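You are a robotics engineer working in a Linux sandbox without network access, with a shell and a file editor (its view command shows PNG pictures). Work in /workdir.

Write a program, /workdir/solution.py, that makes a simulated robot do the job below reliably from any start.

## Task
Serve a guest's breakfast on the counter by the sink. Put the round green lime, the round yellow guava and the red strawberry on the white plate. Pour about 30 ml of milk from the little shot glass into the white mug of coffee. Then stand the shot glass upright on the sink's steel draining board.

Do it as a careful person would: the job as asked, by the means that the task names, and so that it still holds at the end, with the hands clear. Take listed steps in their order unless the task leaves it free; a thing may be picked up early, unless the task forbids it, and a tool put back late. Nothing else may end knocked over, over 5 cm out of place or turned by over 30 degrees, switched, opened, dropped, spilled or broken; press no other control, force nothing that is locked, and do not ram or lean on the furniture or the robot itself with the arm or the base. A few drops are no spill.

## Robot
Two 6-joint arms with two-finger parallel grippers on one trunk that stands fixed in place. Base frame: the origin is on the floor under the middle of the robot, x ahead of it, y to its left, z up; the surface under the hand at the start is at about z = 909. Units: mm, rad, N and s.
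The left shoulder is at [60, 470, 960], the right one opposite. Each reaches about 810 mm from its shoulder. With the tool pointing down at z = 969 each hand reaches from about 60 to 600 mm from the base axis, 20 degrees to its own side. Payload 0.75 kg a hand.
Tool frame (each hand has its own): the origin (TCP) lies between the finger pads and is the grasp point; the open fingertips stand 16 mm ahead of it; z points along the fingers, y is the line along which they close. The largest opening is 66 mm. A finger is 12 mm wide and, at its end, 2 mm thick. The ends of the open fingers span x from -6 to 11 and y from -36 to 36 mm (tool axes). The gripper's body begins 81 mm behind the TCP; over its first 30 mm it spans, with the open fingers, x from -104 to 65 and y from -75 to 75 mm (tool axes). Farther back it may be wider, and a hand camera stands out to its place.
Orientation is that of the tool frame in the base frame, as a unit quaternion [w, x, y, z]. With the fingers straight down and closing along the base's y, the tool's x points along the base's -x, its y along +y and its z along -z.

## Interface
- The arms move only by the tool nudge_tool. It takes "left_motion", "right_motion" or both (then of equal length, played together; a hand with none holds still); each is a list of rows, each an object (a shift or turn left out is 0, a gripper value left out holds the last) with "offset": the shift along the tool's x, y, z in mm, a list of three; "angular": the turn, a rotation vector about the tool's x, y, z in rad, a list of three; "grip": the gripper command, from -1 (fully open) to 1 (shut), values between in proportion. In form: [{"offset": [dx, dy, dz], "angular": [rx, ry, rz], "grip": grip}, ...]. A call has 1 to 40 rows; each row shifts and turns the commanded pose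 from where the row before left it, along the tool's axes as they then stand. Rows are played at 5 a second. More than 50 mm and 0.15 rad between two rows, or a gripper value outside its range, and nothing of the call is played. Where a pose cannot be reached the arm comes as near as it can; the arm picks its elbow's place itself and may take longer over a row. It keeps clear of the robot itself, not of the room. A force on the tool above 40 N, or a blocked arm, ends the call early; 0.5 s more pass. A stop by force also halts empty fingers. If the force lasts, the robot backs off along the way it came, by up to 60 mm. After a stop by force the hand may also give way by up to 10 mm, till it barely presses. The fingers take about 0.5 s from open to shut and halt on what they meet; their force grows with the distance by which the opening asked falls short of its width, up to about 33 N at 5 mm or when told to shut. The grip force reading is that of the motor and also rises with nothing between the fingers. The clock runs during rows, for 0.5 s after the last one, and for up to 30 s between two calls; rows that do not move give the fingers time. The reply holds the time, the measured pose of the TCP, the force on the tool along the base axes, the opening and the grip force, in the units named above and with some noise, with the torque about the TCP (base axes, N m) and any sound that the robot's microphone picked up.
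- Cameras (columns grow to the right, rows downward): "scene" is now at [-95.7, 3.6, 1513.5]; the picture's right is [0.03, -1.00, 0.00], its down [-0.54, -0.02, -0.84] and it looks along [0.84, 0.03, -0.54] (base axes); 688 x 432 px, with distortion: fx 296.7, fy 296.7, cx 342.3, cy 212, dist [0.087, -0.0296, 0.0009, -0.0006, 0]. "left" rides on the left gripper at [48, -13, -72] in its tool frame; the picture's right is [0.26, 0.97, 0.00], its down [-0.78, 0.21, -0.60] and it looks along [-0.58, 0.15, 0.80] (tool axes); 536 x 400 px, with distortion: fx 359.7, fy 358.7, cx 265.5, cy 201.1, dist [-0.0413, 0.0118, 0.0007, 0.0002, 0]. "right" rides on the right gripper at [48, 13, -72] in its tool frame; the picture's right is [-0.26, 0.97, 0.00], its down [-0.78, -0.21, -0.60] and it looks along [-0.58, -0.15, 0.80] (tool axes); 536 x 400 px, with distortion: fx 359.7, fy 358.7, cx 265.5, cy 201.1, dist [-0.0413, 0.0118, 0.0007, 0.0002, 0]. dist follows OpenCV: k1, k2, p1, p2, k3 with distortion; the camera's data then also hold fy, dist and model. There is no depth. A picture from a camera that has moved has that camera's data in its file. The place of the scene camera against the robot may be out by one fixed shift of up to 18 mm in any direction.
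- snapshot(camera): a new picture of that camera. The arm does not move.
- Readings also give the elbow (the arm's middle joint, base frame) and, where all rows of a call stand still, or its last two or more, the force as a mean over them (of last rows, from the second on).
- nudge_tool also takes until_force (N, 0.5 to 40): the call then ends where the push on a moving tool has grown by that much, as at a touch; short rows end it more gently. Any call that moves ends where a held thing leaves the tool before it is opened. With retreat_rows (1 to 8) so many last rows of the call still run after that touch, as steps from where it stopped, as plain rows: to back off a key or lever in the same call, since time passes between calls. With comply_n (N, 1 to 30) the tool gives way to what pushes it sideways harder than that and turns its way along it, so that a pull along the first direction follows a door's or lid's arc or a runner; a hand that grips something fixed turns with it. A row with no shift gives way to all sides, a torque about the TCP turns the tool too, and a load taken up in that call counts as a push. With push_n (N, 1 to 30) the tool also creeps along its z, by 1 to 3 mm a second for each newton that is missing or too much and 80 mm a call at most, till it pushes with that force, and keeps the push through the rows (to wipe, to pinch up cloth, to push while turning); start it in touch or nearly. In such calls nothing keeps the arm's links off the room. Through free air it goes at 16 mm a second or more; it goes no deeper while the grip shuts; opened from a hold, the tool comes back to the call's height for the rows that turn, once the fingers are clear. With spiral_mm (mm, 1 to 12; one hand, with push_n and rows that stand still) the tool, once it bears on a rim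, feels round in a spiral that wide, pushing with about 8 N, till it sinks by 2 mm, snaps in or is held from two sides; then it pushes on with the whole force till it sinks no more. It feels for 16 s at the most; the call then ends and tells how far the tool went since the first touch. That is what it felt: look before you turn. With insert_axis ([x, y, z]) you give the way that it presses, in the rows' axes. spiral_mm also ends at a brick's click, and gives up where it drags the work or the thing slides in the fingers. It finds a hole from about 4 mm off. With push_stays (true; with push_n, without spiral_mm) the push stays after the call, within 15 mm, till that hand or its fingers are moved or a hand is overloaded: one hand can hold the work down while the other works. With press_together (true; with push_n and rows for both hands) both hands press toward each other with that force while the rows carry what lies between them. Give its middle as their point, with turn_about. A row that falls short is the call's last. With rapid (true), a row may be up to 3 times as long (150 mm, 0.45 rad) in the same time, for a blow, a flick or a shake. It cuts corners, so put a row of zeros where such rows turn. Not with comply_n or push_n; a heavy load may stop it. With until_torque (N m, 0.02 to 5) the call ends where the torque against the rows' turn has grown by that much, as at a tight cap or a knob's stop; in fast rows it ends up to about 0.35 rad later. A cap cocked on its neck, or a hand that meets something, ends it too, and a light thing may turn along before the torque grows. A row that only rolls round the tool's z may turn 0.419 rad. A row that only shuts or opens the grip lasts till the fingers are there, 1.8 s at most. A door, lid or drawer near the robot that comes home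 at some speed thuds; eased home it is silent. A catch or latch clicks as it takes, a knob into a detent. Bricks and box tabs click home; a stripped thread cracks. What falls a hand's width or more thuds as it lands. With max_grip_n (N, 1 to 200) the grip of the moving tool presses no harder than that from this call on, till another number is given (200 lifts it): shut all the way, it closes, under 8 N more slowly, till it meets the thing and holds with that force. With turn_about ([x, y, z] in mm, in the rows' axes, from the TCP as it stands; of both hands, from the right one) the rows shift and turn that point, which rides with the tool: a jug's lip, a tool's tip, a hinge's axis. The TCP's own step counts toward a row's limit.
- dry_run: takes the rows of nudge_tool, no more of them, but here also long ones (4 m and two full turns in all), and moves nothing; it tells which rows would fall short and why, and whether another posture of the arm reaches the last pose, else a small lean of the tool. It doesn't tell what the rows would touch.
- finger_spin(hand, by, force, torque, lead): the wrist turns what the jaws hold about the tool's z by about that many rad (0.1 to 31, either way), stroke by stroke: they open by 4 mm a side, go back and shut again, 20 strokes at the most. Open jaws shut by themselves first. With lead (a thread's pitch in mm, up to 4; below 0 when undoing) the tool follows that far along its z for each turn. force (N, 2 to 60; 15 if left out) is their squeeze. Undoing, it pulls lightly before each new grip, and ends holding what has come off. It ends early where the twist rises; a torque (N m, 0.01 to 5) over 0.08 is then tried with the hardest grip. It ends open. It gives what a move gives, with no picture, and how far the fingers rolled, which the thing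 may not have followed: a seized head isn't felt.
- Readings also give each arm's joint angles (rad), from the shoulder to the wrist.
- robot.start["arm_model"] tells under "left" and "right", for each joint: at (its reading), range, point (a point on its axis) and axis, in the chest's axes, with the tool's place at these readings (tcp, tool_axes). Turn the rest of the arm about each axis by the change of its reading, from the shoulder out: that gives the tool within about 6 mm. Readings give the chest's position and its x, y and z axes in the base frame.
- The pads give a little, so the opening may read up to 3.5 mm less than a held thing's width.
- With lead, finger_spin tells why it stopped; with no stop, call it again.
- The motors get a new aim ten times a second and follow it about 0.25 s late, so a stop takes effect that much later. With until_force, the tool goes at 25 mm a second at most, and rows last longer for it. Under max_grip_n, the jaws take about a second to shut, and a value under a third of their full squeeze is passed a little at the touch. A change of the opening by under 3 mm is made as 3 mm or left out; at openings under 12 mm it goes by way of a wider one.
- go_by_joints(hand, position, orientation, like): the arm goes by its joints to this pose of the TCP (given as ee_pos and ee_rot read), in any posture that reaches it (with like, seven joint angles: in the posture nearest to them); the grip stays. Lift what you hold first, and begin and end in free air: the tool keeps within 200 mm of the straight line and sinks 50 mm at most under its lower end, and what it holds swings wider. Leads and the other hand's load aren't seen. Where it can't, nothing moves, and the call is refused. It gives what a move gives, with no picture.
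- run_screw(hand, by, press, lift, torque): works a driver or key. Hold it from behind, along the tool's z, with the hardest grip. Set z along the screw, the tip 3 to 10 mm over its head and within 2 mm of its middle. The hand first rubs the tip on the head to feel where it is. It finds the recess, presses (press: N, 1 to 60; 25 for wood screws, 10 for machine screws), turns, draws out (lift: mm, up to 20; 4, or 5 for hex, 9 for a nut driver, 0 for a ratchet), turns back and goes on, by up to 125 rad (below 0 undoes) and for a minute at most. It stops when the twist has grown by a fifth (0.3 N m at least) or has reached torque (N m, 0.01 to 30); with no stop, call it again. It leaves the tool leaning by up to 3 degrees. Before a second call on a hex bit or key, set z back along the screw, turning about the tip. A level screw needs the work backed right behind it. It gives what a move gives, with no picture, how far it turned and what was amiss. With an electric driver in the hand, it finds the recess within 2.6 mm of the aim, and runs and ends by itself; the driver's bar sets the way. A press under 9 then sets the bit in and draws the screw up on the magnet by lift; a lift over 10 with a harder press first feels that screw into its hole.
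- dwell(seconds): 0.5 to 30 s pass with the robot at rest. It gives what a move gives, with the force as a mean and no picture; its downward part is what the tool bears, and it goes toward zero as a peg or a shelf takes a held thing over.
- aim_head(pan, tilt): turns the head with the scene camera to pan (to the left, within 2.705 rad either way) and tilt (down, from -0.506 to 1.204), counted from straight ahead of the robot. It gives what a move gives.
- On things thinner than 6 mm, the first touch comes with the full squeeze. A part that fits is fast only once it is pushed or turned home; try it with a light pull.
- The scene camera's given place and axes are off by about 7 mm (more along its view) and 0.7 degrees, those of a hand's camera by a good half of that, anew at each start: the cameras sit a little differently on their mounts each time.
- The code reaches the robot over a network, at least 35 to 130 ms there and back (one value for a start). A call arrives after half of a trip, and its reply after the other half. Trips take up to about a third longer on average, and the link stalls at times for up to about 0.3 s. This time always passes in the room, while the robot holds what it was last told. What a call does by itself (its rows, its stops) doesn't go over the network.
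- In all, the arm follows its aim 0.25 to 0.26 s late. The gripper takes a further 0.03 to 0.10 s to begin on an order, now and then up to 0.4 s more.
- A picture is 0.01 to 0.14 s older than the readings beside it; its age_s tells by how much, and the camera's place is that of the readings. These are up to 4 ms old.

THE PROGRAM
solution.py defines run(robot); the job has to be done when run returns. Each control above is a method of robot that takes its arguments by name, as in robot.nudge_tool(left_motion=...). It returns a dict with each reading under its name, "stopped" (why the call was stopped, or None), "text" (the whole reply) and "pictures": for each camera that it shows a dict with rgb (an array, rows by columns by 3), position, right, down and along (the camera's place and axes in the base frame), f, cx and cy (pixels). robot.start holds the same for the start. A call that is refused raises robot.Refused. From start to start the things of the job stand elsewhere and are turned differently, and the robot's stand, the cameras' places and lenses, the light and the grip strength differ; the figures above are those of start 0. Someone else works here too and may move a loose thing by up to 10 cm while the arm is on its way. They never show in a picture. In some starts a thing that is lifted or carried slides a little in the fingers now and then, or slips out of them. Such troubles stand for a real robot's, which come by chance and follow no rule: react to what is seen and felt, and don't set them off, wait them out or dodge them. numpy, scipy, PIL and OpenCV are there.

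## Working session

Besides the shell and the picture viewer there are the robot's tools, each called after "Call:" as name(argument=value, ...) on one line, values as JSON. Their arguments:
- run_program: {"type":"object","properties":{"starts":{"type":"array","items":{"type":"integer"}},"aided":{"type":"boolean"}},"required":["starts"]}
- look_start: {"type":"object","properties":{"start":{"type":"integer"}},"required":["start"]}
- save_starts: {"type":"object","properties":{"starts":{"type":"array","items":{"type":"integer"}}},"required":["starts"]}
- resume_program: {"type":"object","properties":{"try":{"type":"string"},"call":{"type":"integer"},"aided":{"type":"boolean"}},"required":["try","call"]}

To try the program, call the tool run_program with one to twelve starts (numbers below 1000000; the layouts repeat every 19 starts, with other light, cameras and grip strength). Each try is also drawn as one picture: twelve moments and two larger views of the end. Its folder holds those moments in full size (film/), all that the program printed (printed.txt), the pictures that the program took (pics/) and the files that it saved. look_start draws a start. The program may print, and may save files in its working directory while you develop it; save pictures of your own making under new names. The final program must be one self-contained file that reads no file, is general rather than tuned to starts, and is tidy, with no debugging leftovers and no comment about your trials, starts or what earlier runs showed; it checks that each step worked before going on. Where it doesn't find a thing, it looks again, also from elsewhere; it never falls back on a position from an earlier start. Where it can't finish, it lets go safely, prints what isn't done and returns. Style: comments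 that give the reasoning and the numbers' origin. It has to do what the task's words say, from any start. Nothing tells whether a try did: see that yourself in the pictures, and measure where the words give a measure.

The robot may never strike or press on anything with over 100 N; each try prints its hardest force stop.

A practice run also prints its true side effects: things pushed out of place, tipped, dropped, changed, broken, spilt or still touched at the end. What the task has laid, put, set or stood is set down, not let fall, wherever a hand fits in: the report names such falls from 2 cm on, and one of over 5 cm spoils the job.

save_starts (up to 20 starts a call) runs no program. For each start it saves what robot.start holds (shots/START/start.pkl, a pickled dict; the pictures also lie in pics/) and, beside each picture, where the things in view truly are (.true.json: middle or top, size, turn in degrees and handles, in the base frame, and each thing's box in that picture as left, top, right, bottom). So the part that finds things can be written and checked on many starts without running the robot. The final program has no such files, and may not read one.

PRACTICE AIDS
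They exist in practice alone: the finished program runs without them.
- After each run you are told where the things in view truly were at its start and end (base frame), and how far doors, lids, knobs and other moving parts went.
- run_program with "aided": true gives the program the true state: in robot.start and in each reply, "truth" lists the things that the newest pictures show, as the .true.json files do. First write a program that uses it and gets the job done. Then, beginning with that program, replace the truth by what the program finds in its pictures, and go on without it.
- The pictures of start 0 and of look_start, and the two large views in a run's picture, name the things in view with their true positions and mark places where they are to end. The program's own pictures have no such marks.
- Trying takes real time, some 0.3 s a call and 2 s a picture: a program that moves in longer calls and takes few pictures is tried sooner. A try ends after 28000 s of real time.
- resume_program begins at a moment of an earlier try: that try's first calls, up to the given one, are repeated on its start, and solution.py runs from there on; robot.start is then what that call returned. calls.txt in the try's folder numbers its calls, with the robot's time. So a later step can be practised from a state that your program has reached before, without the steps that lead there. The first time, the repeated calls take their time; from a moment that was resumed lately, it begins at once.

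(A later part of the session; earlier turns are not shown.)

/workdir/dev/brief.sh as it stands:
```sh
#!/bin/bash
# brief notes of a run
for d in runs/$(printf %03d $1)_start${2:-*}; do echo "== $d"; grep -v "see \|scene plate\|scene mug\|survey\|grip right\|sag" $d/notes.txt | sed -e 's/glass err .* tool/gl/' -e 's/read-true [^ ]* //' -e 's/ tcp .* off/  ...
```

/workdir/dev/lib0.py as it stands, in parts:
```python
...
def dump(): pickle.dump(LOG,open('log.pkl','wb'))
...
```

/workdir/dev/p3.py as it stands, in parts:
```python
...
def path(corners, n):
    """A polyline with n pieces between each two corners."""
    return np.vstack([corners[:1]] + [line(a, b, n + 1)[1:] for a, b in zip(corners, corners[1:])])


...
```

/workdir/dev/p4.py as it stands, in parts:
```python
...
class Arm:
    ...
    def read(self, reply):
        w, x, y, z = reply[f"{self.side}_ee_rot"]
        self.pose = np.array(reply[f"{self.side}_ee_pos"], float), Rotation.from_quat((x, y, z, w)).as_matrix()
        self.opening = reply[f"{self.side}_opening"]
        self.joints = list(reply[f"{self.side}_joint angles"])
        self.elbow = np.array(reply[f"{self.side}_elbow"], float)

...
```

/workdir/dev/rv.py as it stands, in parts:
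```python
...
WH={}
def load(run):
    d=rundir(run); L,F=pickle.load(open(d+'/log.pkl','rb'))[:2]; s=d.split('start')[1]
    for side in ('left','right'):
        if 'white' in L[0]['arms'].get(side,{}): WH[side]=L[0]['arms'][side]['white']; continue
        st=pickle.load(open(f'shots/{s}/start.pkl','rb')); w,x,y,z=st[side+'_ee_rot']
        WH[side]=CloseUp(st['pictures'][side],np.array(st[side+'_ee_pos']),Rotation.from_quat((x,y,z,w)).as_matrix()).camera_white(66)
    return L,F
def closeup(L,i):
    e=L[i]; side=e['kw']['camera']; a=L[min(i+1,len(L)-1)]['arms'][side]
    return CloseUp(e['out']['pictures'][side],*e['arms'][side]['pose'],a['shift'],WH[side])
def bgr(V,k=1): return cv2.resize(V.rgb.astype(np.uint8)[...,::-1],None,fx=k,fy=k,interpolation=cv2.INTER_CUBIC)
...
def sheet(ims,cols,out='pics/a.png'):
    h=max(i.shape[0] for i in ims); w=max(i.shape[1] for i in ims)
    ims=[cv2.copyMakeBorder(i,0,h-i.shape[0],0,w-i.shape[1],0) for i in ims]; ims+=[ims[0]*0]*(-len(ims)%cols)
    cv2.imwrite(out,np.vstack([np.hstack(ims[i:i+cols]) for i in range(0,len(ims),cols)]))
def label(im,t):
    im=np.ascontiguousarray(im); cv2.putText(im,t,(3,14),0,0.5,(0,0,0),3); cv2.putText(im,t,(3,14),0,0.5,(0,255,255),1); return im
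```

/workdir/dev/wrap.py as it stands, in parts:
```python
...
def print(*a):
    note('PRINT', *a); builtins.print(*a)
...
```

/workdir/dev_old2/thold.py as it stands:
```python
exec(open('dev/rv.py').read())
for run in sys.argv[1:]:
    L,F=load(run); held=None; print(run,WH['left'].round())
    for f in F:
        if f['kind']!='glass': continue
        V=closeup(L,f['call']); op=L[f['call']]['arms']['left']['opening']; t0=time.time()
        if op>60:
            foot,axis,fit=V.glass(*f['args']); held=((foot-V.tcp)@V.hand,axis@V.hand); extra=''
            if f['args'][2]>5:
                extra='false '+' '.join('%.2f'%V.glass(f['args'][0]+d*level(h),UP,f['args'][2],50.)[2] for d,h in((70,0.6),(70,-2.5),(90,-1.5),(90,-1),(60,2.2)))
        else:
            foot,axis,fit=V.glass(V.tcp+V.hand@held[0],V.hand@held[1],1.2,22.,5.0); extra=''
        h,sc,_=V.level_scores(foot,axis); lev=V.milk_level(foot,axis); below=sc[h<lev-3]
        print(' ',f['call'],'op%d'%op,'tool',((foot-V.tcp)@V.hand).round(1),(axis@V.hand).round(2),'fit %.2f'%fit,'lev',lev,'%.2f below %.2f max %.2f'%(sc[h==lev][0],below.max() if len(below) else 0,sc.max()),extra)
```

```bash
cd /workdir && W=150 dev/brief.sh 32 45; W=150 dev/brief.sh 32 36; W=150 dev/brief.sh 32 46
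```

```text
== runs/032_start45
 79 gl [-3.5,6.9,156.7] axis [-6.0,-0.5] fit 0.64 tilt 0 level 68.25
 81 gl [21.1,-2.4,98.2] axis [-3.1,-2.8] fit 0.73 tilt 0 level 69.25
 83 gl [34.1,-1.4,39.0] axis [-4.7,-1.8] fit 0.65 tilt 0 level 69.75
 84 grip left 0 34.6 off [1.2,-0.5,0.3] F [-10.0,6.0,1.0]
 85 gl [34.6,3.8,36.6] axis [-5.7,-4.0] fit 0.45 tilt 5
 85 gl [31.0,1.9,36.8] axis [-10.6,5.5] fit 0.50 tilt 5 level 72.0
 87 gl [31.7,1.0,37.2] axis [-6.9,6.1] fit 0.57 tilt 5 level 71.0
 89 gl [31.1,3.0,36.9] axis [-10.3,5.9] fit 0.56 tilt 5 level 70.5
 93 LIP along -3.9 across 0.3 up 26.0 tilt read 84.4 true 81
 95 tip -49.6 1 5.0 tilt 74.4 mug err [3.2,-4.0]
 96 gl [31.4,3.6,36.6] axis [-10.5,5.9] fit 0.59 tilt 5 level 22.25
 96 PRINT Trying again with the glass: the milk's level is in doubt.
100 gl [31.3,1.2,36.9] axis [-8.6,7.7] fit 0.57 tilt 5 level 22.0
107 grip left 43 42.4 off [1.8,1.3,-0.9] F [-1.0,-0.0,4.0]
114 gl [2.5,-2.2,165.8] axis [-0.6,-4.5] fit 0.66 tilt 0 level 20.25
116 gl [22.2,-2.4,84.2] axis [-3.0,-2.4] fit 0.74 tilt 0 level 20.25
120 gl [35.1,-0.4,38.0] axis [-3.6,-1.2] fit 0.64 tilt 0 level 20.75
121 grip left 0 34.6 off [0.1,-1.6,0.0] F [-3.0,4.0,3.0]
122 gl [35.5,3.3,37.4] axis [-4.1,-0.8] fit 0.61 tilt 1 level 22.25
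124 gl [36.1,3.1,37.1] axis [-4.0,-0.4] fit 0.61 tilt 2 level 22.25
127 gl [35.2,2.8,37.8] axis [-2.5,-2.0] fit 0.62 tilt 2 level 21.75
134 grip left 42 42.1 off [0.4,1.7,-1.0] F [0.0,1.0,4.0]
137 gl [7.1,3.1,114.6] axis [-2.3,-3.1] fit 0.63 tilt 0 level 20.25
140 PRINT Not done: 36 ml of milk are poured, not 30.
== runs/032_start36
 72 gl [-11.2,-6.6,157.2] axis [-0.5,-2.8] fit 0.65 tilt 0 level 69.25
 74 gl [19.1,2.7,85.8] axis [-1.0,-3.8] fit 0.60 tilt 0 level 69.5
 81 gl [34.9,0.9,31.9] axis [-0.8,-4.0] fit 0.58 tilt 0 level 65.5
 85 gl [33.4,-1.3,41.4] axis [-0.8,-3.8] fit 0.59 tilt 0 level 67.5
 86 grip left 0 34.6 off [-0.7,-0.4,2.3] F [5.0,-7.0,-0.0]
 87 gl [34.0,1.5,42.6] axis [-2.1,-2.6] fit 0.58 tilt 2 level 75.75
 89 gl [33.7,2.7,47.1] axis [-2.0,-4.3] fit 0.62 tilt 1 level 71.5
 91 gl [32.6,2.5,49.0] axis [-3.4,1.0] fit 0.61 tilt 4 level 70.75
 95 LIP along 3.4 across -9.7 up 33.5 tilt read 77.0 true 76
 97 tip -28.6 -1 5.0 tilt 75.0 mug err [6.2,1.5]
 98 gl [34.9,0.5,47.4] axis [-1.6,1.8] fit 0.56 tilt 6 level 35.75
102 gl [35.0,0.1,47.6] axis [-2.0,2.5] fit 0.56 tilt 6 level 35.75
106 LIP along 6.8 across -9.2 up 30.6 tilt read 80.9 true 76
108 tip -28.6 -1 5.0 tilt 79.0 mug err [6.2,1.5]
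109 gl [29.0,1.4,48.2] axis [-5.5,2.9] fit 0.48 tilt 9
109 gl [31.0,2.8,65.9] axis [-12.8,5.5] fit 0.51 tilt 9
109 PRINT Trying again with the glass: the milk's level is in doubt.
113 gl [33.7,0.5,55.0] axis [-6.1,-1.2] fit 0.46 tilt 7
113 gl [33.0,1.4,60.5] axis [-8.8,-2.9] fit 0.48 tilt 7
123 grip left 42 41.6 off [-1.4,-1.1,-1.2] F [6.0,-10.0,5.0]
130 gl [-17.8,-6.0,165.9] axis [-0.6,-2.6] fit 0.60 tilt 0 level 28.5
132 gl [21.0,4.7,86.3] axis [-0.5,-3.6] fit 0.58 tilt 0 level 28.5
139 gl [35.6,2.9,36.3] axis [-1.4,-5.1] fit 0.61 tilt 0 level 28.75
142 gl [33.2,-1.1,39.0] axis [-0.8,-5.0] fit 0.61 tilt 0 level 28.75
143 grip left 0 35.5 off [-1.4,-0.1,0.9] F [7.0,-8.0,-0.0]
144 gl [34.2,3.5,39.6] axis [0.1,-6.7] fit 0.45 tilt 3
144 gl [34.0,1.9,36.6] axis [-1.8,-5.8] fit 0.47 tilt 3
146 gl [34.3,2.7,39.7] axis [0.3,-4.8] fit 0.51 tilt 2
146 gl [32.2,2.8,39.4] axis [-5.1,-7.9] fit 0.49 tilt 2 level 28.25
149 gl [33.4,1.3,41.7] axis [-3.2,-1.2] fit 0.56 tilt 5 level 28.75
156 grip left 44 43.5 off [-0.2,0.5,-2.3] F [2.0,0.0,7.0]
159 gl [12.8,-0.0,120.3] axis [-1.7,-4.7] fit 0.62 tilt 0 level 29.0
162 PRINT Breakfast is served, with 30 ml of milk in the coffee.
== runs/032_start46
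 77 gl [-14.1,1.8,157.7] axis [-7.1,1.5] fit 0.62 tilt 0 level 69.5
 79 gl [24.5,1.5,82.7] axis [-1.4,-1.8] fit 0.52 tilt 0 level 63.25
 81 gl [34.8,0.8,41.9] axis [-0.9,-3.0] fit 0.55 tilt 0 level 65.0
 82 grip left 0 33.8 off [2.0,-0.5,-1.3] F [-14.0,9.0,-0.0]
 83 gl [34.8,1.0,41.4] axis [-2.2,0.2] fit 0.42 tilt 2
 83 gl [37.4,2.5,47.5] axis [-2.5,-2.2] fit 0.38 tilt 2
 85 gl [35.1,1.9,41.5] axis [-1.5,-2.2] fit 0.44 tilt 2
 85 gl [35.3,2.4,45.2] axis [-0.1,-3.0] fit 0.47 tilt 2
 85 PRINT Trying again with the glass: it does not sit in the fingers as it was taken.
 89 gl [34.3,2.2,45.1] axis [-3.5,-2.8] fit 0.43 tilt 2
 89 gl [33.5,1.5,50.2] axis [-3.3,-0.2] fit 0.48 tilt 2
107 grip left 42 42.0 off [-0.6,0.6,-4.8] F [-3.0,1.0,4.0]
114 gl [-7.6,-3.7,149.8] axis [-5.4,1.6] fit 0.57 tilt 0 level 66.75
116 gl [21.1,1.3,87.8] axis [-1.7,-1.4] fit 0.57 tilt 0 level 62.75
119 gl [36.2,1.3,45.2] axis [-3.1,-1.2] fit 0.50 tilt 0 level 65.0
120 grip left 0 34.2 off [2.2,0.1,0.7] F [-8.0,5.0,0.0]
121 gl [35.6,1.1,45.1] axis [-3.5,1.0] fit 0.43 tilt 2
121 gl [38.2,2.6,51.5] axis [-6.3,0.5] fit 0.39 tilt 2
123 gl [38.7,1.6,50.5] axis [-3.9,1.2] fit 0.41 tilt 2
123 gl [39.7,1.7,48.8] axis [-1.8,-0.3] fit 0.41 tilt 2
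126 gl [40.0,0.7,48.2] axis [-0.7,0.2] fit 0.52 tilt 2
126 gl [39.8,1.4,48.3] axis [-1.5,-0.9] fit 0.49 tilt 2 level 69.75
130 LIP along -0.6 across -4.5 up 24.0 tilt read 79.0 true 75
132 tip -40.4 1 5.0 tilt 77.4 mug err [2.0,0.5]
133 gl [39.4,1.2,49.2] axis [-2.6,-1.1] fit 0.60 tilt 1 level 35.25
140 gl [39.1,1.5,49.0] axis [-3.3,-0.6] fit 0.59 tilt 1 level 35.25
144 LIP along 0.9 across -5.4 up 19.5 tilt read 85.1 true 81
146 tip -40.4 1 5.0 tilt 83.6 mug err [2.0,0.5]
147 gl [39.3,1.1,49.4] axis [-2.7,-0.5] fit 0.56 tilt 0 level 25.75
150 gl [39.8,1.6,49.4] axis [-2.0,-3.4] fit 0.53 tilt 1
150 gl [39.8,1.6,49.5] axis [-2.0,-3.5] fit 0.53 tilt 1 level 26.25
157 grip left 42 42.0 off [0.7,1.3,-2.5] F [1.0,0.0,5.0]
160 gl [14.8,-0.6,120.6] axis [2.6,0.6] fit 0.50 tilt 0 level 21.25
163 PRINT Breakfast is served, with 32 ml of milk in the coffee.
```

```bash
cd /workdir && cat dev/rv.py; ls dev; ls runs | awk -F_ '{print $1}' | uniq -c | tr '\n' ' '
```

```text
"""helpers to revisit logged runs"""
import sys
_argv=sys.argv; exec(open('dev/tscene.py').read().split("if __name__")[0]); exec(''.join(open(f'dev/p{i}.py').read() for i in (3,4,5)))
import pickle
def rundir(run):
    r,_,s=str(run).partition('.'); return sorted(glob.glob(f'runs/{int(r):03d}_start{s or chr(42)}'))[0]
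WH={}
def load(run):
    d=rundir(run); L,F=pickle.load(open(d+'/log.pkl','rb'))[:2]; s=d.split('start')[1]
    for side in ('left','right'):
        if 'white' in L[0]['arms'].get(side,{}): WH[side]=L[0]['arms'][side]['white']; continue
        st=pickle.load(open(f'shots/{s}/start.pkl','rb')); w,x,y,z=st[side+'_ee_rot']
        WH[side]=CloseUp(st['pictures'][side],np.array(st[side+'_ee_pos']),Rotation.from_quat((x,y,z,w)).as_matrix()).camera_white(66)
    return L,F
def closeup(L,i):
    e=L[i]; side=e['kw']['camera']; a=L[min(i+1,len(L)-1)]['arms'][side]
    return CloseUp(e['out']['pictures'][side],*e['arms'][side]['pose'],a['shift'],WH[side])
def bgr(V,k=1): return cv2.resize(V.rgb.astype(np.uint8)[...,::-1],None,fx=k,fy=k,interpolation=cv2.INTER_CUBIC)
def dots(im,V,pts,k=1,col=(0,0,255),r=1):
    for u in V.project(pts): cv2.circle(im,tuple(((u+.5)*k-.5).round().astype(int)),r,col,-1)
def sheet(ims,cols,out='pics/a.png'):
    h=max(i.shape[0] for i in ims); w=max(i.shape[1] for i in ims)
    ims=[cv2.copyMakeBorder(i,0,h-i.shape[0],0,w-i.shape[1],0) for i in ims]; ims+=[ims[0]*0]*(-len(ims)%cols)
    cv2.imwrite(out,np.vstack([np.hstack(ims[i:i+cols]) for i in range(0,len(ims),cols)]))
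def label(im,t):
    im=np.ascontiguousarray(im); cv2.putText(im,t,(3,14),0,0.5,(0,0,0),3); cv2.putText(im,t,(3,14),0,0.5,(0,255,255),1); return im
brief.sh
camchk.py
col.py
crop.py
e1.py
e2.py
e3.py
e4.py
e5.py
e6.py
e7.py
ed.py
handchk.py
lag.py
lib0.py
mkset.py
mont.py
ovl.py
p1.py
p2.py
p3.py
p4.py
p5.py
rv.py
t2.py
t3.py
t4.py
t5.py
t6.py
t7.py
tcall.py
thand.py
thold.py
tk.py
tlag.py
tlev.py
tmargin.py
topt.py
tplan.py
tscene.py
tset.py
tsim.py
tslid.py
ttilt.py
twb.py
vcrop.py
vfit.py
vglass.py
vlevel.py
vortho.py
vset.py
vz.py
wrap.py
x_cal.py
x_milk.py
      1 002       1 003       1 004       1 005       1 006       4 007       4 008       1 009       1 010       1 011       4 012       1 013       1 014       1 015       1 016       1 017       1 018       1 019       1 020       6 021       8 025       1 026       1 027       1 028       1 029       1 030       1 031       6 032 
```

```bash
cd /workdir && cat dev/vfit.py dev/ttilt.py dev/thold.py
```

```text
exec(open('dev/rv.py').read())
ims=[]
for spec in sys.argv[2:]:
    run,calls=spec.split(':'); L,F=load(run)
    for c in map(int,calls.split(',')):
        f=[f for f in F if f['kind']=='glass' and f['call']==c-1][-1]; V=closeup(L,c-1); g,a,fit=f['result']; im=bgr(V)
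        for z in (GLASS_FLOOR,GLASS_HEIGHT): dots(im,V,V.facing(g[None],arc(glass_radius(z)-0.6,z,n=20),a)[0],1,(0,0,255),2)
        lev=V.milk_level(g,a)
        if lev: dots(im,V,V.facing(g[None],arc(glass_radius(lev)-0.6,lev,-90,90,n=5),a)[0],1,(255,0,0),2)
        h,sc=V.level_scores(g,a); im=np.ascontiguousarray(im[::-1,::-1][:,110:450])
        cv2.polylines(im,[np.c_[sc*100,400-h*5].astype(np.int32)],False,(0,255,0),1); cv2.line(im,(50,0),(50,400),(0,128,0))
        ims.append(label(im,f'{run}:{c} {fit:.2f} {lev}'))
sheet(ims,int(sys.argv[1]))
exec(open('dev/rv.py').read())
for run in sys.argv[1:]:
    L,F=load(run); G=[f for f in F if f['kind']=='glass']
    gi=[i for i,e in enumerate(L) if e['name']=='nudge_tool' and e['kw'].get('max_grip_n')==20]
    if not gi: continue
    gi=gi[0]; pre=[f for f in G if f['call']<gi]; post=[f for f in G if f['call']>gi]; f0=post[0]
    held=[f for f in post if L[f['call']]['arms']['left']['opening']<45]
    head=lambda H: heading_of(H[:,2])
    def inhead(f): a=f['result'][1]; h=head(f['hand']); return np.degrees([a@level(h),a@np.cross(UP,level(h))]).round(1)
    def intool(f): a=f['result'][1]@f['hand']@tool_axes(0,math.pi/4).T; return np.degrees(a[:2]).round(1)
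    print(run,'standing',*[inhead(f) for f in pre+[f0]],'| tool',*[intool(f) for f in held])
    ax=f0['result'][1]@f0['hand']; up0=f0['result'][1]; pe=(UP-up0)@f0['hand']
    for i,e in enumerate(L):
        if e['name']=='dwell' and e['kw']['seconds']==0.8:
            H=e['arms']['left']['pose'][1]; up=turn((head(H)-head(f0['hand']))*UP)@up0
            lev=[f['result'] for f in F if f['kind']=='milk_level' and f['call']>i][:2]; true=L[i+1]['truth'].get('tilt')
            print('   tool model %.1f base model %.1f none %.1f true %s'%tuple([math.degrees(math.acos(c)) for c in ((H@unit(ax+pe))[2],H@ax@up,(H@ax)[2])]+[true]),'levels',lev,'->tilt',[round(math.degrees(tilt_that_keeps(milk_up_to(l))),1) for l in lev if l], 'roll %.0f'%math.degrees(angles_of('left',e['arms']['left']['pose'])[5]))
exec(open('dev/rv.py').read())
for d in sum([sorted(glob.glob(f'runs/{int(r):03d}_*')) for r in sys.argv[1:]],[]):
    L,F=pickle.load(open(d+'/log.pkl','rb')); out=[]
    for f in F:
        if f['kind']!='glass': continue
        a=L[f['call']]['arms']['left']
        if a['opening']>50: 
            continue
        foot,ax,fit=f['result']; ft=(foot-f['tcp'])@f['hand']; ax=ax@f['hand']
        p=np.array([3,0,8.]); h=(p-ft)@ax; n=np.cross((0,1,0),ax)
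        out.append('%.1f|h%.0f o%+.0f c%.0f'%(a['opening'],h,(ft-p)@n,math.degrees(math.acos(-ax[2]))))
    gf=[e['out']['left_grip_force'] for e in L if 'left_opening' in e['out'] and 27<e['out']['left_opening']<39]
    gr=[e['out']['right_grip_force'] for e in L if 'right_opening' in e['out'] and len(e['kw'].get('right_motion',[]))>1 and e['out']['right_opening']<47]
    print(d[5:],' '.join(out),'| gf',min(gf or [0]),'right',np.sort(gr)[:3])
```

```bash
cd /workdir && python3 dev/vfit.py 5 32.46:77,79,81,83,133 32.45:81,83,85,87,96 32.36:81,85,87,109,144
```

```text
(no output)
```

View /workdir/pics/a.png

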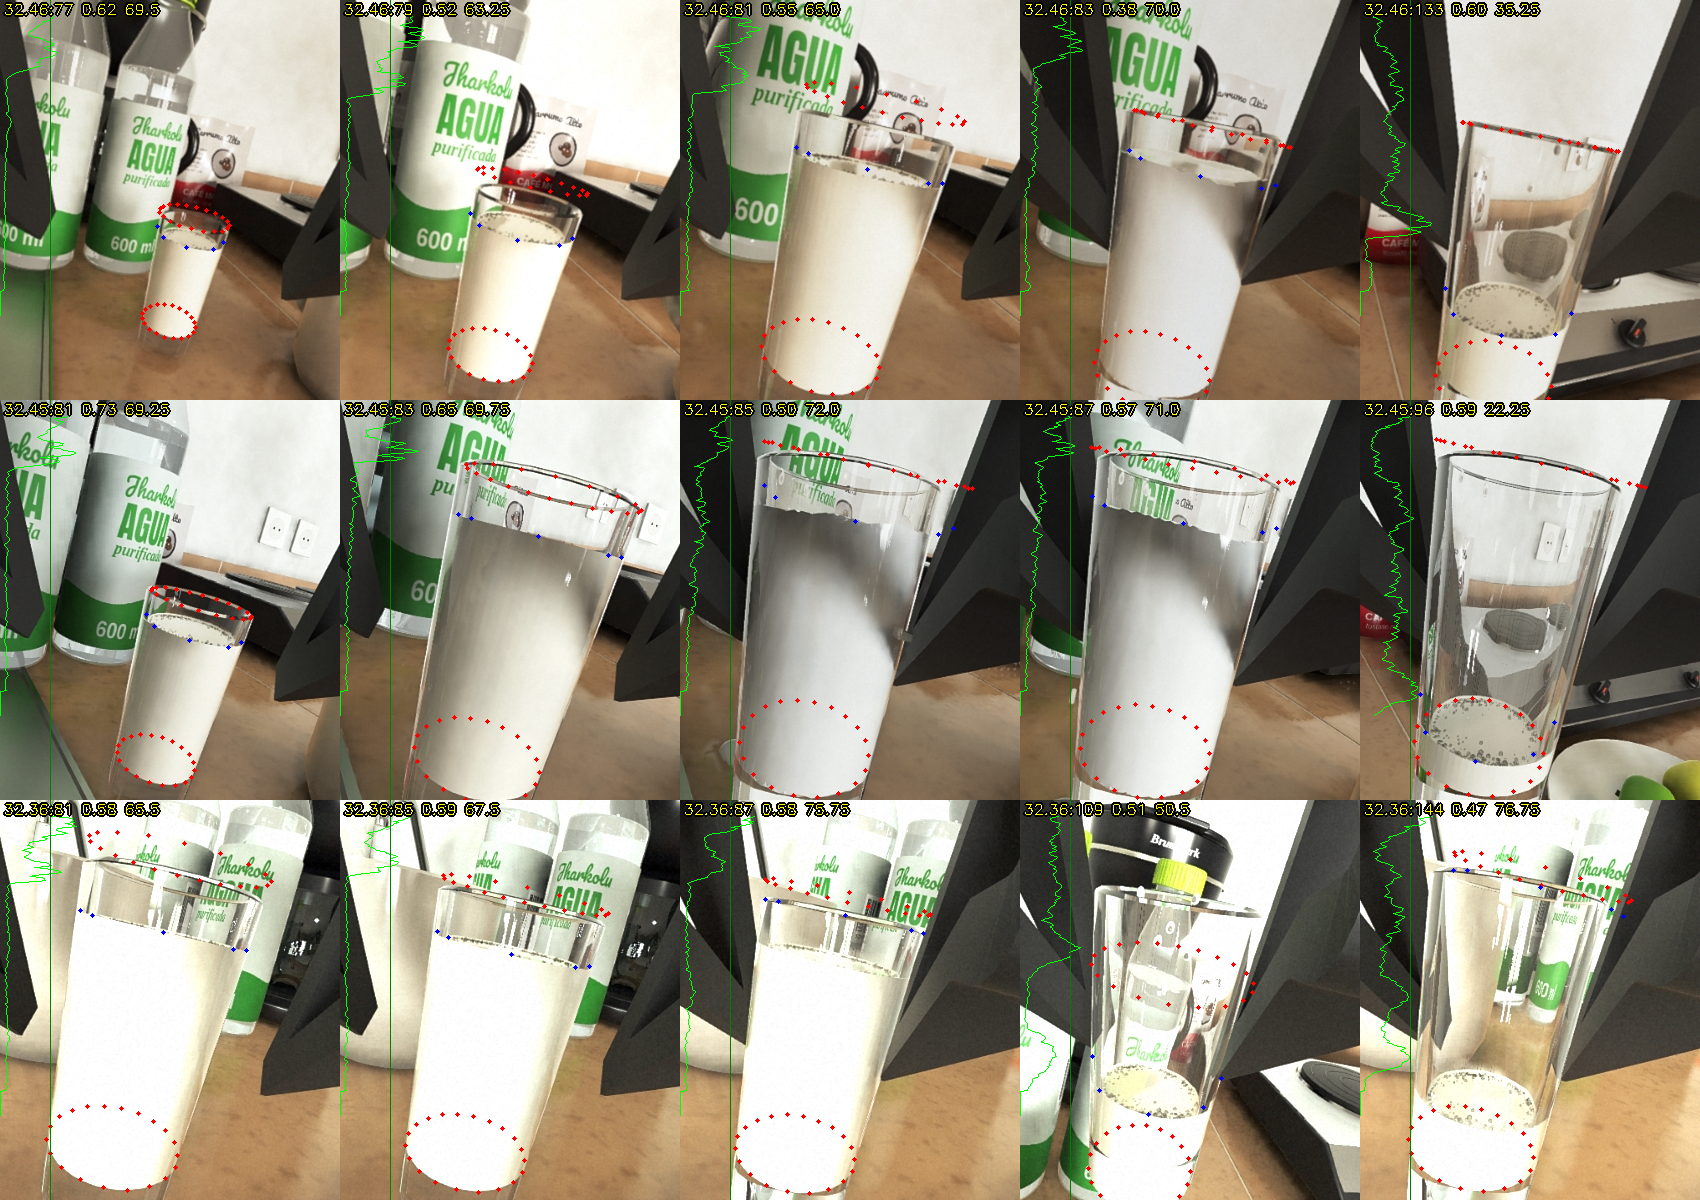

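```bash
cd /workdir && cat > dev/vzoom.py <<'E'
exec(open('dev/rv.py').read())
ims=[]
for spec in sys.argv[2:]:
    run,calls=spec.split(':'); L,F=load(run)
    for c in map(int,calls.split(',')):
        V=closeup(L,c-1); im=bgr(V,2)[::-1,::-1][:,2*130:2*410]
        ims.append(label(im,f'{run}:{c}'))
sheet(ims,int(sys.argv[1]))
E
python3 dev/vzoom.py 3 32.45:83,85,96 32.46:81,83,133
```

```text
(no output)
```

View /workdir/pics/a.png

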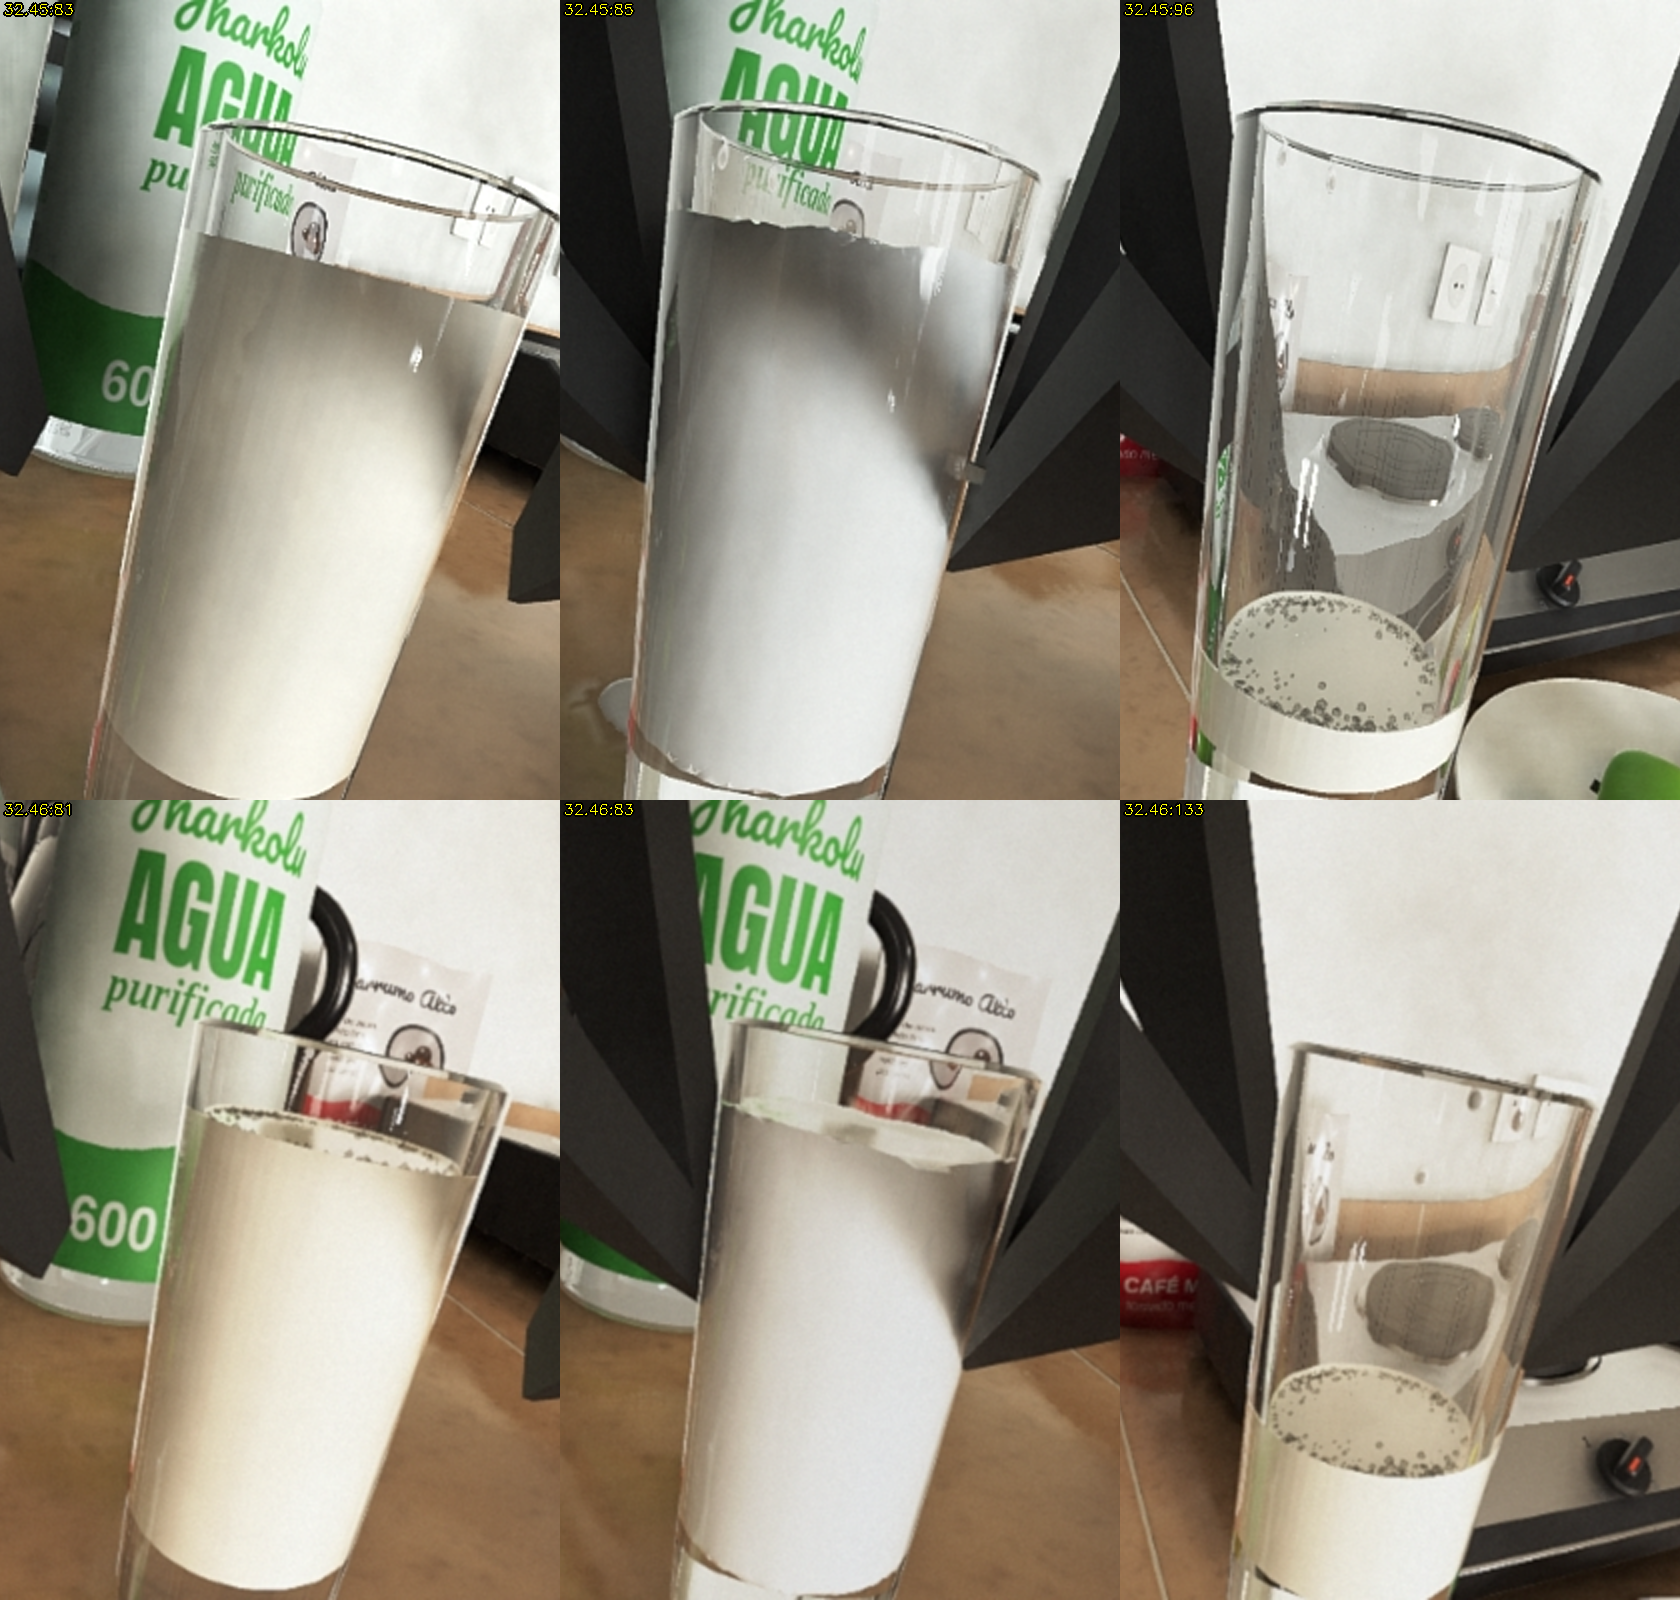

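```bash
cd /workdir && cat > dev/mkglass.py <<'E'
exec(open('dev/rv.py').read())
import hashlib
out=[]; seen=set()
for d in sorted(glob.glob('runs/0*')):
    r=int(d[5:8]); s=d.split('start')[1]
    if r<12 or not os.path.exists(d+'/log.pkl'): continue
    try: L,F=load(f'{r}.{s}')
    except Exception as e: print(d,'skip',repr(e)[:60]); continue
    calls={}
    for f in F:
        if f['kind']=='glass': calls.setdefault(f['call'],[]).append(f)
    pours=[i for i,e in enumerate(L) if e['name']=='dwell' and e['kw']['seconds']==0.8]
    n=0
    for c,fs in calls.items():
        e=L[c]
        if e['kw'].get('camera')!='left': continue
        pic=e['out']['pictures']['left']; h=hashlib.md5(np.ascontiguousarray(pic['rgb']).tobytes()).hexdigest()
        if h in seen: continue
        seen.add(h); n+=1
        out.append(dict(id=f'{r}.{s}:{c+1}',pic=pic,pose=e['arms']['left']['pose'],shift=L[min(c+1,len(L)-1)]['arms']['left']['shift'],white=WH['left'],
            opening=e['arms']['left']['opening'],args=fs[0]['args'],old=max((f['result'] for f in fs),key=lambda x:x[2]),truth=e['truth'],pours=sum(p<c for p in pours)))
    print(d[5:],n,end='; ')
pickle.dump(out,open('glassset.pkl','wb')); print(len(out))
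E
python3 -c "
import os
exec(open('dev/mkglass.py').read())"; ls -la glassset.pkl; grep -h -A8 '"shot glass"' shots/0/*scene*.true.json shots/0/pics/*scene*.true.json 2>/dev/null | head -30
```

```text
012_start29 12; 012_start30 11; 012_start31 11; 012_start34 9; 015_start5 10; 021_start24 10; 021_start32 9; 021_start33 9; 021_start35 12; 021_start36 14; 021_start37 11; 025_start36 11; 025_start38 9; 025_start39 11; 025_start40 11; 025_start41 9; 025_start42 11; 025_start43 9; 025_start44 13; 026_start36 20; 027_start37 11; 028_start36 18; 029_start37 16; 030_start44 23; 031_start44 9; 032_start36 19; 032_start44 10; 032_start45 15; 032_start46 17; 032_start47 9; 032_start48 9; 378
-rw-r--r-- 1 agent agent 243840211 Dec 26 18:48 glassset.pkl
{"time_s": 0.0, "things": [{"name": "strawberry", "centre": [334.0, -424.0, 937.0], "size": [37.0, 29.0, 29.0], "yaw": -126.0, "tilt": 0, "foot_top_z": [923.0, 952.0], "box": [542, 323, 566, 340]}, {"name": "side plate", "top": [390.0, -150.0, 931.0], "size": [105.0, 105.0], "yaw": -90.0}, {"name": "guava", "centre": [405.0, -453.0, 946.0], "size": [50.0, 44.0, 46.0], "yaw": -74.0, "tilt": 0, "foot_top_z": [923.0, 969.0], "box": [540, 293, 565, 315]}, {"name": "lime", "centre": [399.0, -297.0, 944.0], "size": [45.0, 39.0, 41.0], "yaw": 75.0, "tilt": 0, "foot_top_z": [923.0, 964.0], "box": [472, 293, 495, 311]}, {"name": "shot glass", "centre": [426.0, 158.0, 963.0], "size": [40.0, 40.0, 80.0], "yaw": 91.0, "tilt": 0, "foot_top_z": [923.0, 1003.0], "box": [282, 263, 300, 297]}, {"name": "coffee mug", "centre": [468.0, 18.0, 967.0], "size": [118.0, 80.0, 88.0], "yaw": -170.0, "tilt": 0, "foot_top_z": [923.0, 1011.0], "handles": [[416.0, 8.0, 969.0]], "box": [332, 242, 365, 287]}, {"name": "draining board", "top": [460.0, 285.0, 923.0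], "size": [140.0, 200.0], "yaw": -90.0}, {"name": "side plate", "centre": [390.0, -150.0, 935.0], "size": [194.0, 184.0, 23.0], "yaw": -90.0, "tilt": 0, "foot_top_z": [923.0, 946.0], "box": [378, 273, 464, 340]}, {"name": "small plate dial", "centre": [522.0, -205.0, 974.0], "handles": [[520.0, -205.0, 977.0]], "moves": "turns", "axis": [0.53, 0.0, -0.85], "pivot": [526.0, -205.0, 968.0], "now": 0.0, "shut_open": [0.0, 240.0], "box": [427, 251, 438, 262]}, {"name": "lid", "centre": [555.0, 197.0, 1158.0], "size": [33.0, 33.0, 16.0], "yaw": -115.0, "tilt": 0, "foot_top_z": [1150.0, 1166.0], "box": [272, 181, 287, 192]}, {"name": "water bottle", "centre": [555.0, 197.0, 1043.0], "size": [66.0, 66.0, 240.0], "yaw": -115.0, "tilt": 0, "foot_top_z": [923.0, 1163.0], "box": [270, 189, 300, 265]}, {"name": "large plate dial", "centre": [522.0, -415.0, 974.0], "handles": [[520.0, -415.0, 977.0]], "moves": "turns", "axis": [0.53, 0.0, -0.85], "pivot": [525.0, -415.0, 968.0], "now": 0.0, "shut_open": [0.0, 240.0], "box": [508, 255, 521, 265]}, {"name": "lid", "centre": [562.0, 122.0, 1158.0], "size": [33.0, 33.0, 16.0], "yaw": -85.0, "tilt": 0, "foot_top_z": [1150.0, 1166.0], "box": [303, 180, 316, 192]}, {"name": "tap spout", "centre": [737.0, 546.0, 1097.0], "handles": [[761.0, 552.0, 1095.0]], "moves": "turns", "axis": [0.0, 0.0, 1.0], "pivot": [815.0, 565.0, 925.0], "now": 0.0, "shut_open": [-60.0, 45.0], "box": [164, 153, 201, 200]}]}
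```

```bash
cd /workdir && cat > dev/g2.py <<'E'
exec(open('dev/rv.py').read())
import time
SET=pickle.load(open('glassset.pkl','rb'))
BY={s['id']:s for s in SET}
def view(s,cls=None): return (cls or CloseUp)(s['pic'],*s['pose'],s['shift'],s['white'])
def lines_of(V,blur,eps=0.012,wide=3.0):
    colour=np.dstack([V.light,V.red,V.yellow])
    gx,gy=[cv2.Sobel(colour,cv2.CV_32F,*d,scale=1/8) for d in ((1,0),(0,1))]
    xx,xy,yy=[(a*b).sum(axis=2) for a,b in ((gx,gx),(gx,gy),(gy,gy))]
    around=cv2.GaussianBlur(xx+yy,(0,0),wide)*2+eps**2
    return cv2.GaussianBlur(np.dstack([xx-yy,2*xy])/around[...,None],(0,0),blur)
E
cat > dev/t8.py <<'E'
exec(open('dev/g2.py').read())
ims=[]
for i in sys.argv[2:]:
    V=view(BY[i]); J=lines_of(V,0.7); mag=np.linalg.norm(J,axis=2); ang=np.arctan2(J[...,1],J[...,0])
    hsv=np.dstack([(ang/np.pi*90+90),np.full(mag.shape,200),np.clip(mag*255,0,255)]).astype(np.uint8)
    im=cv2.resize(cv2.cvtColor(hsv,cv2.COLOR_HSV2BGR),None,fx=2,fy=2,interpolation=cv2.INTER_CUBIC)[::-1,::-1][:,260:820]
    ims.append(label(im,i))
sheet(ims,int(sys.argv[1]))
E
python3 dev/t8.py 3 32.45:83 32.45:85 32.45:96 32.46:81 32.36:87 32.36:109
```

```text
(no output)
```

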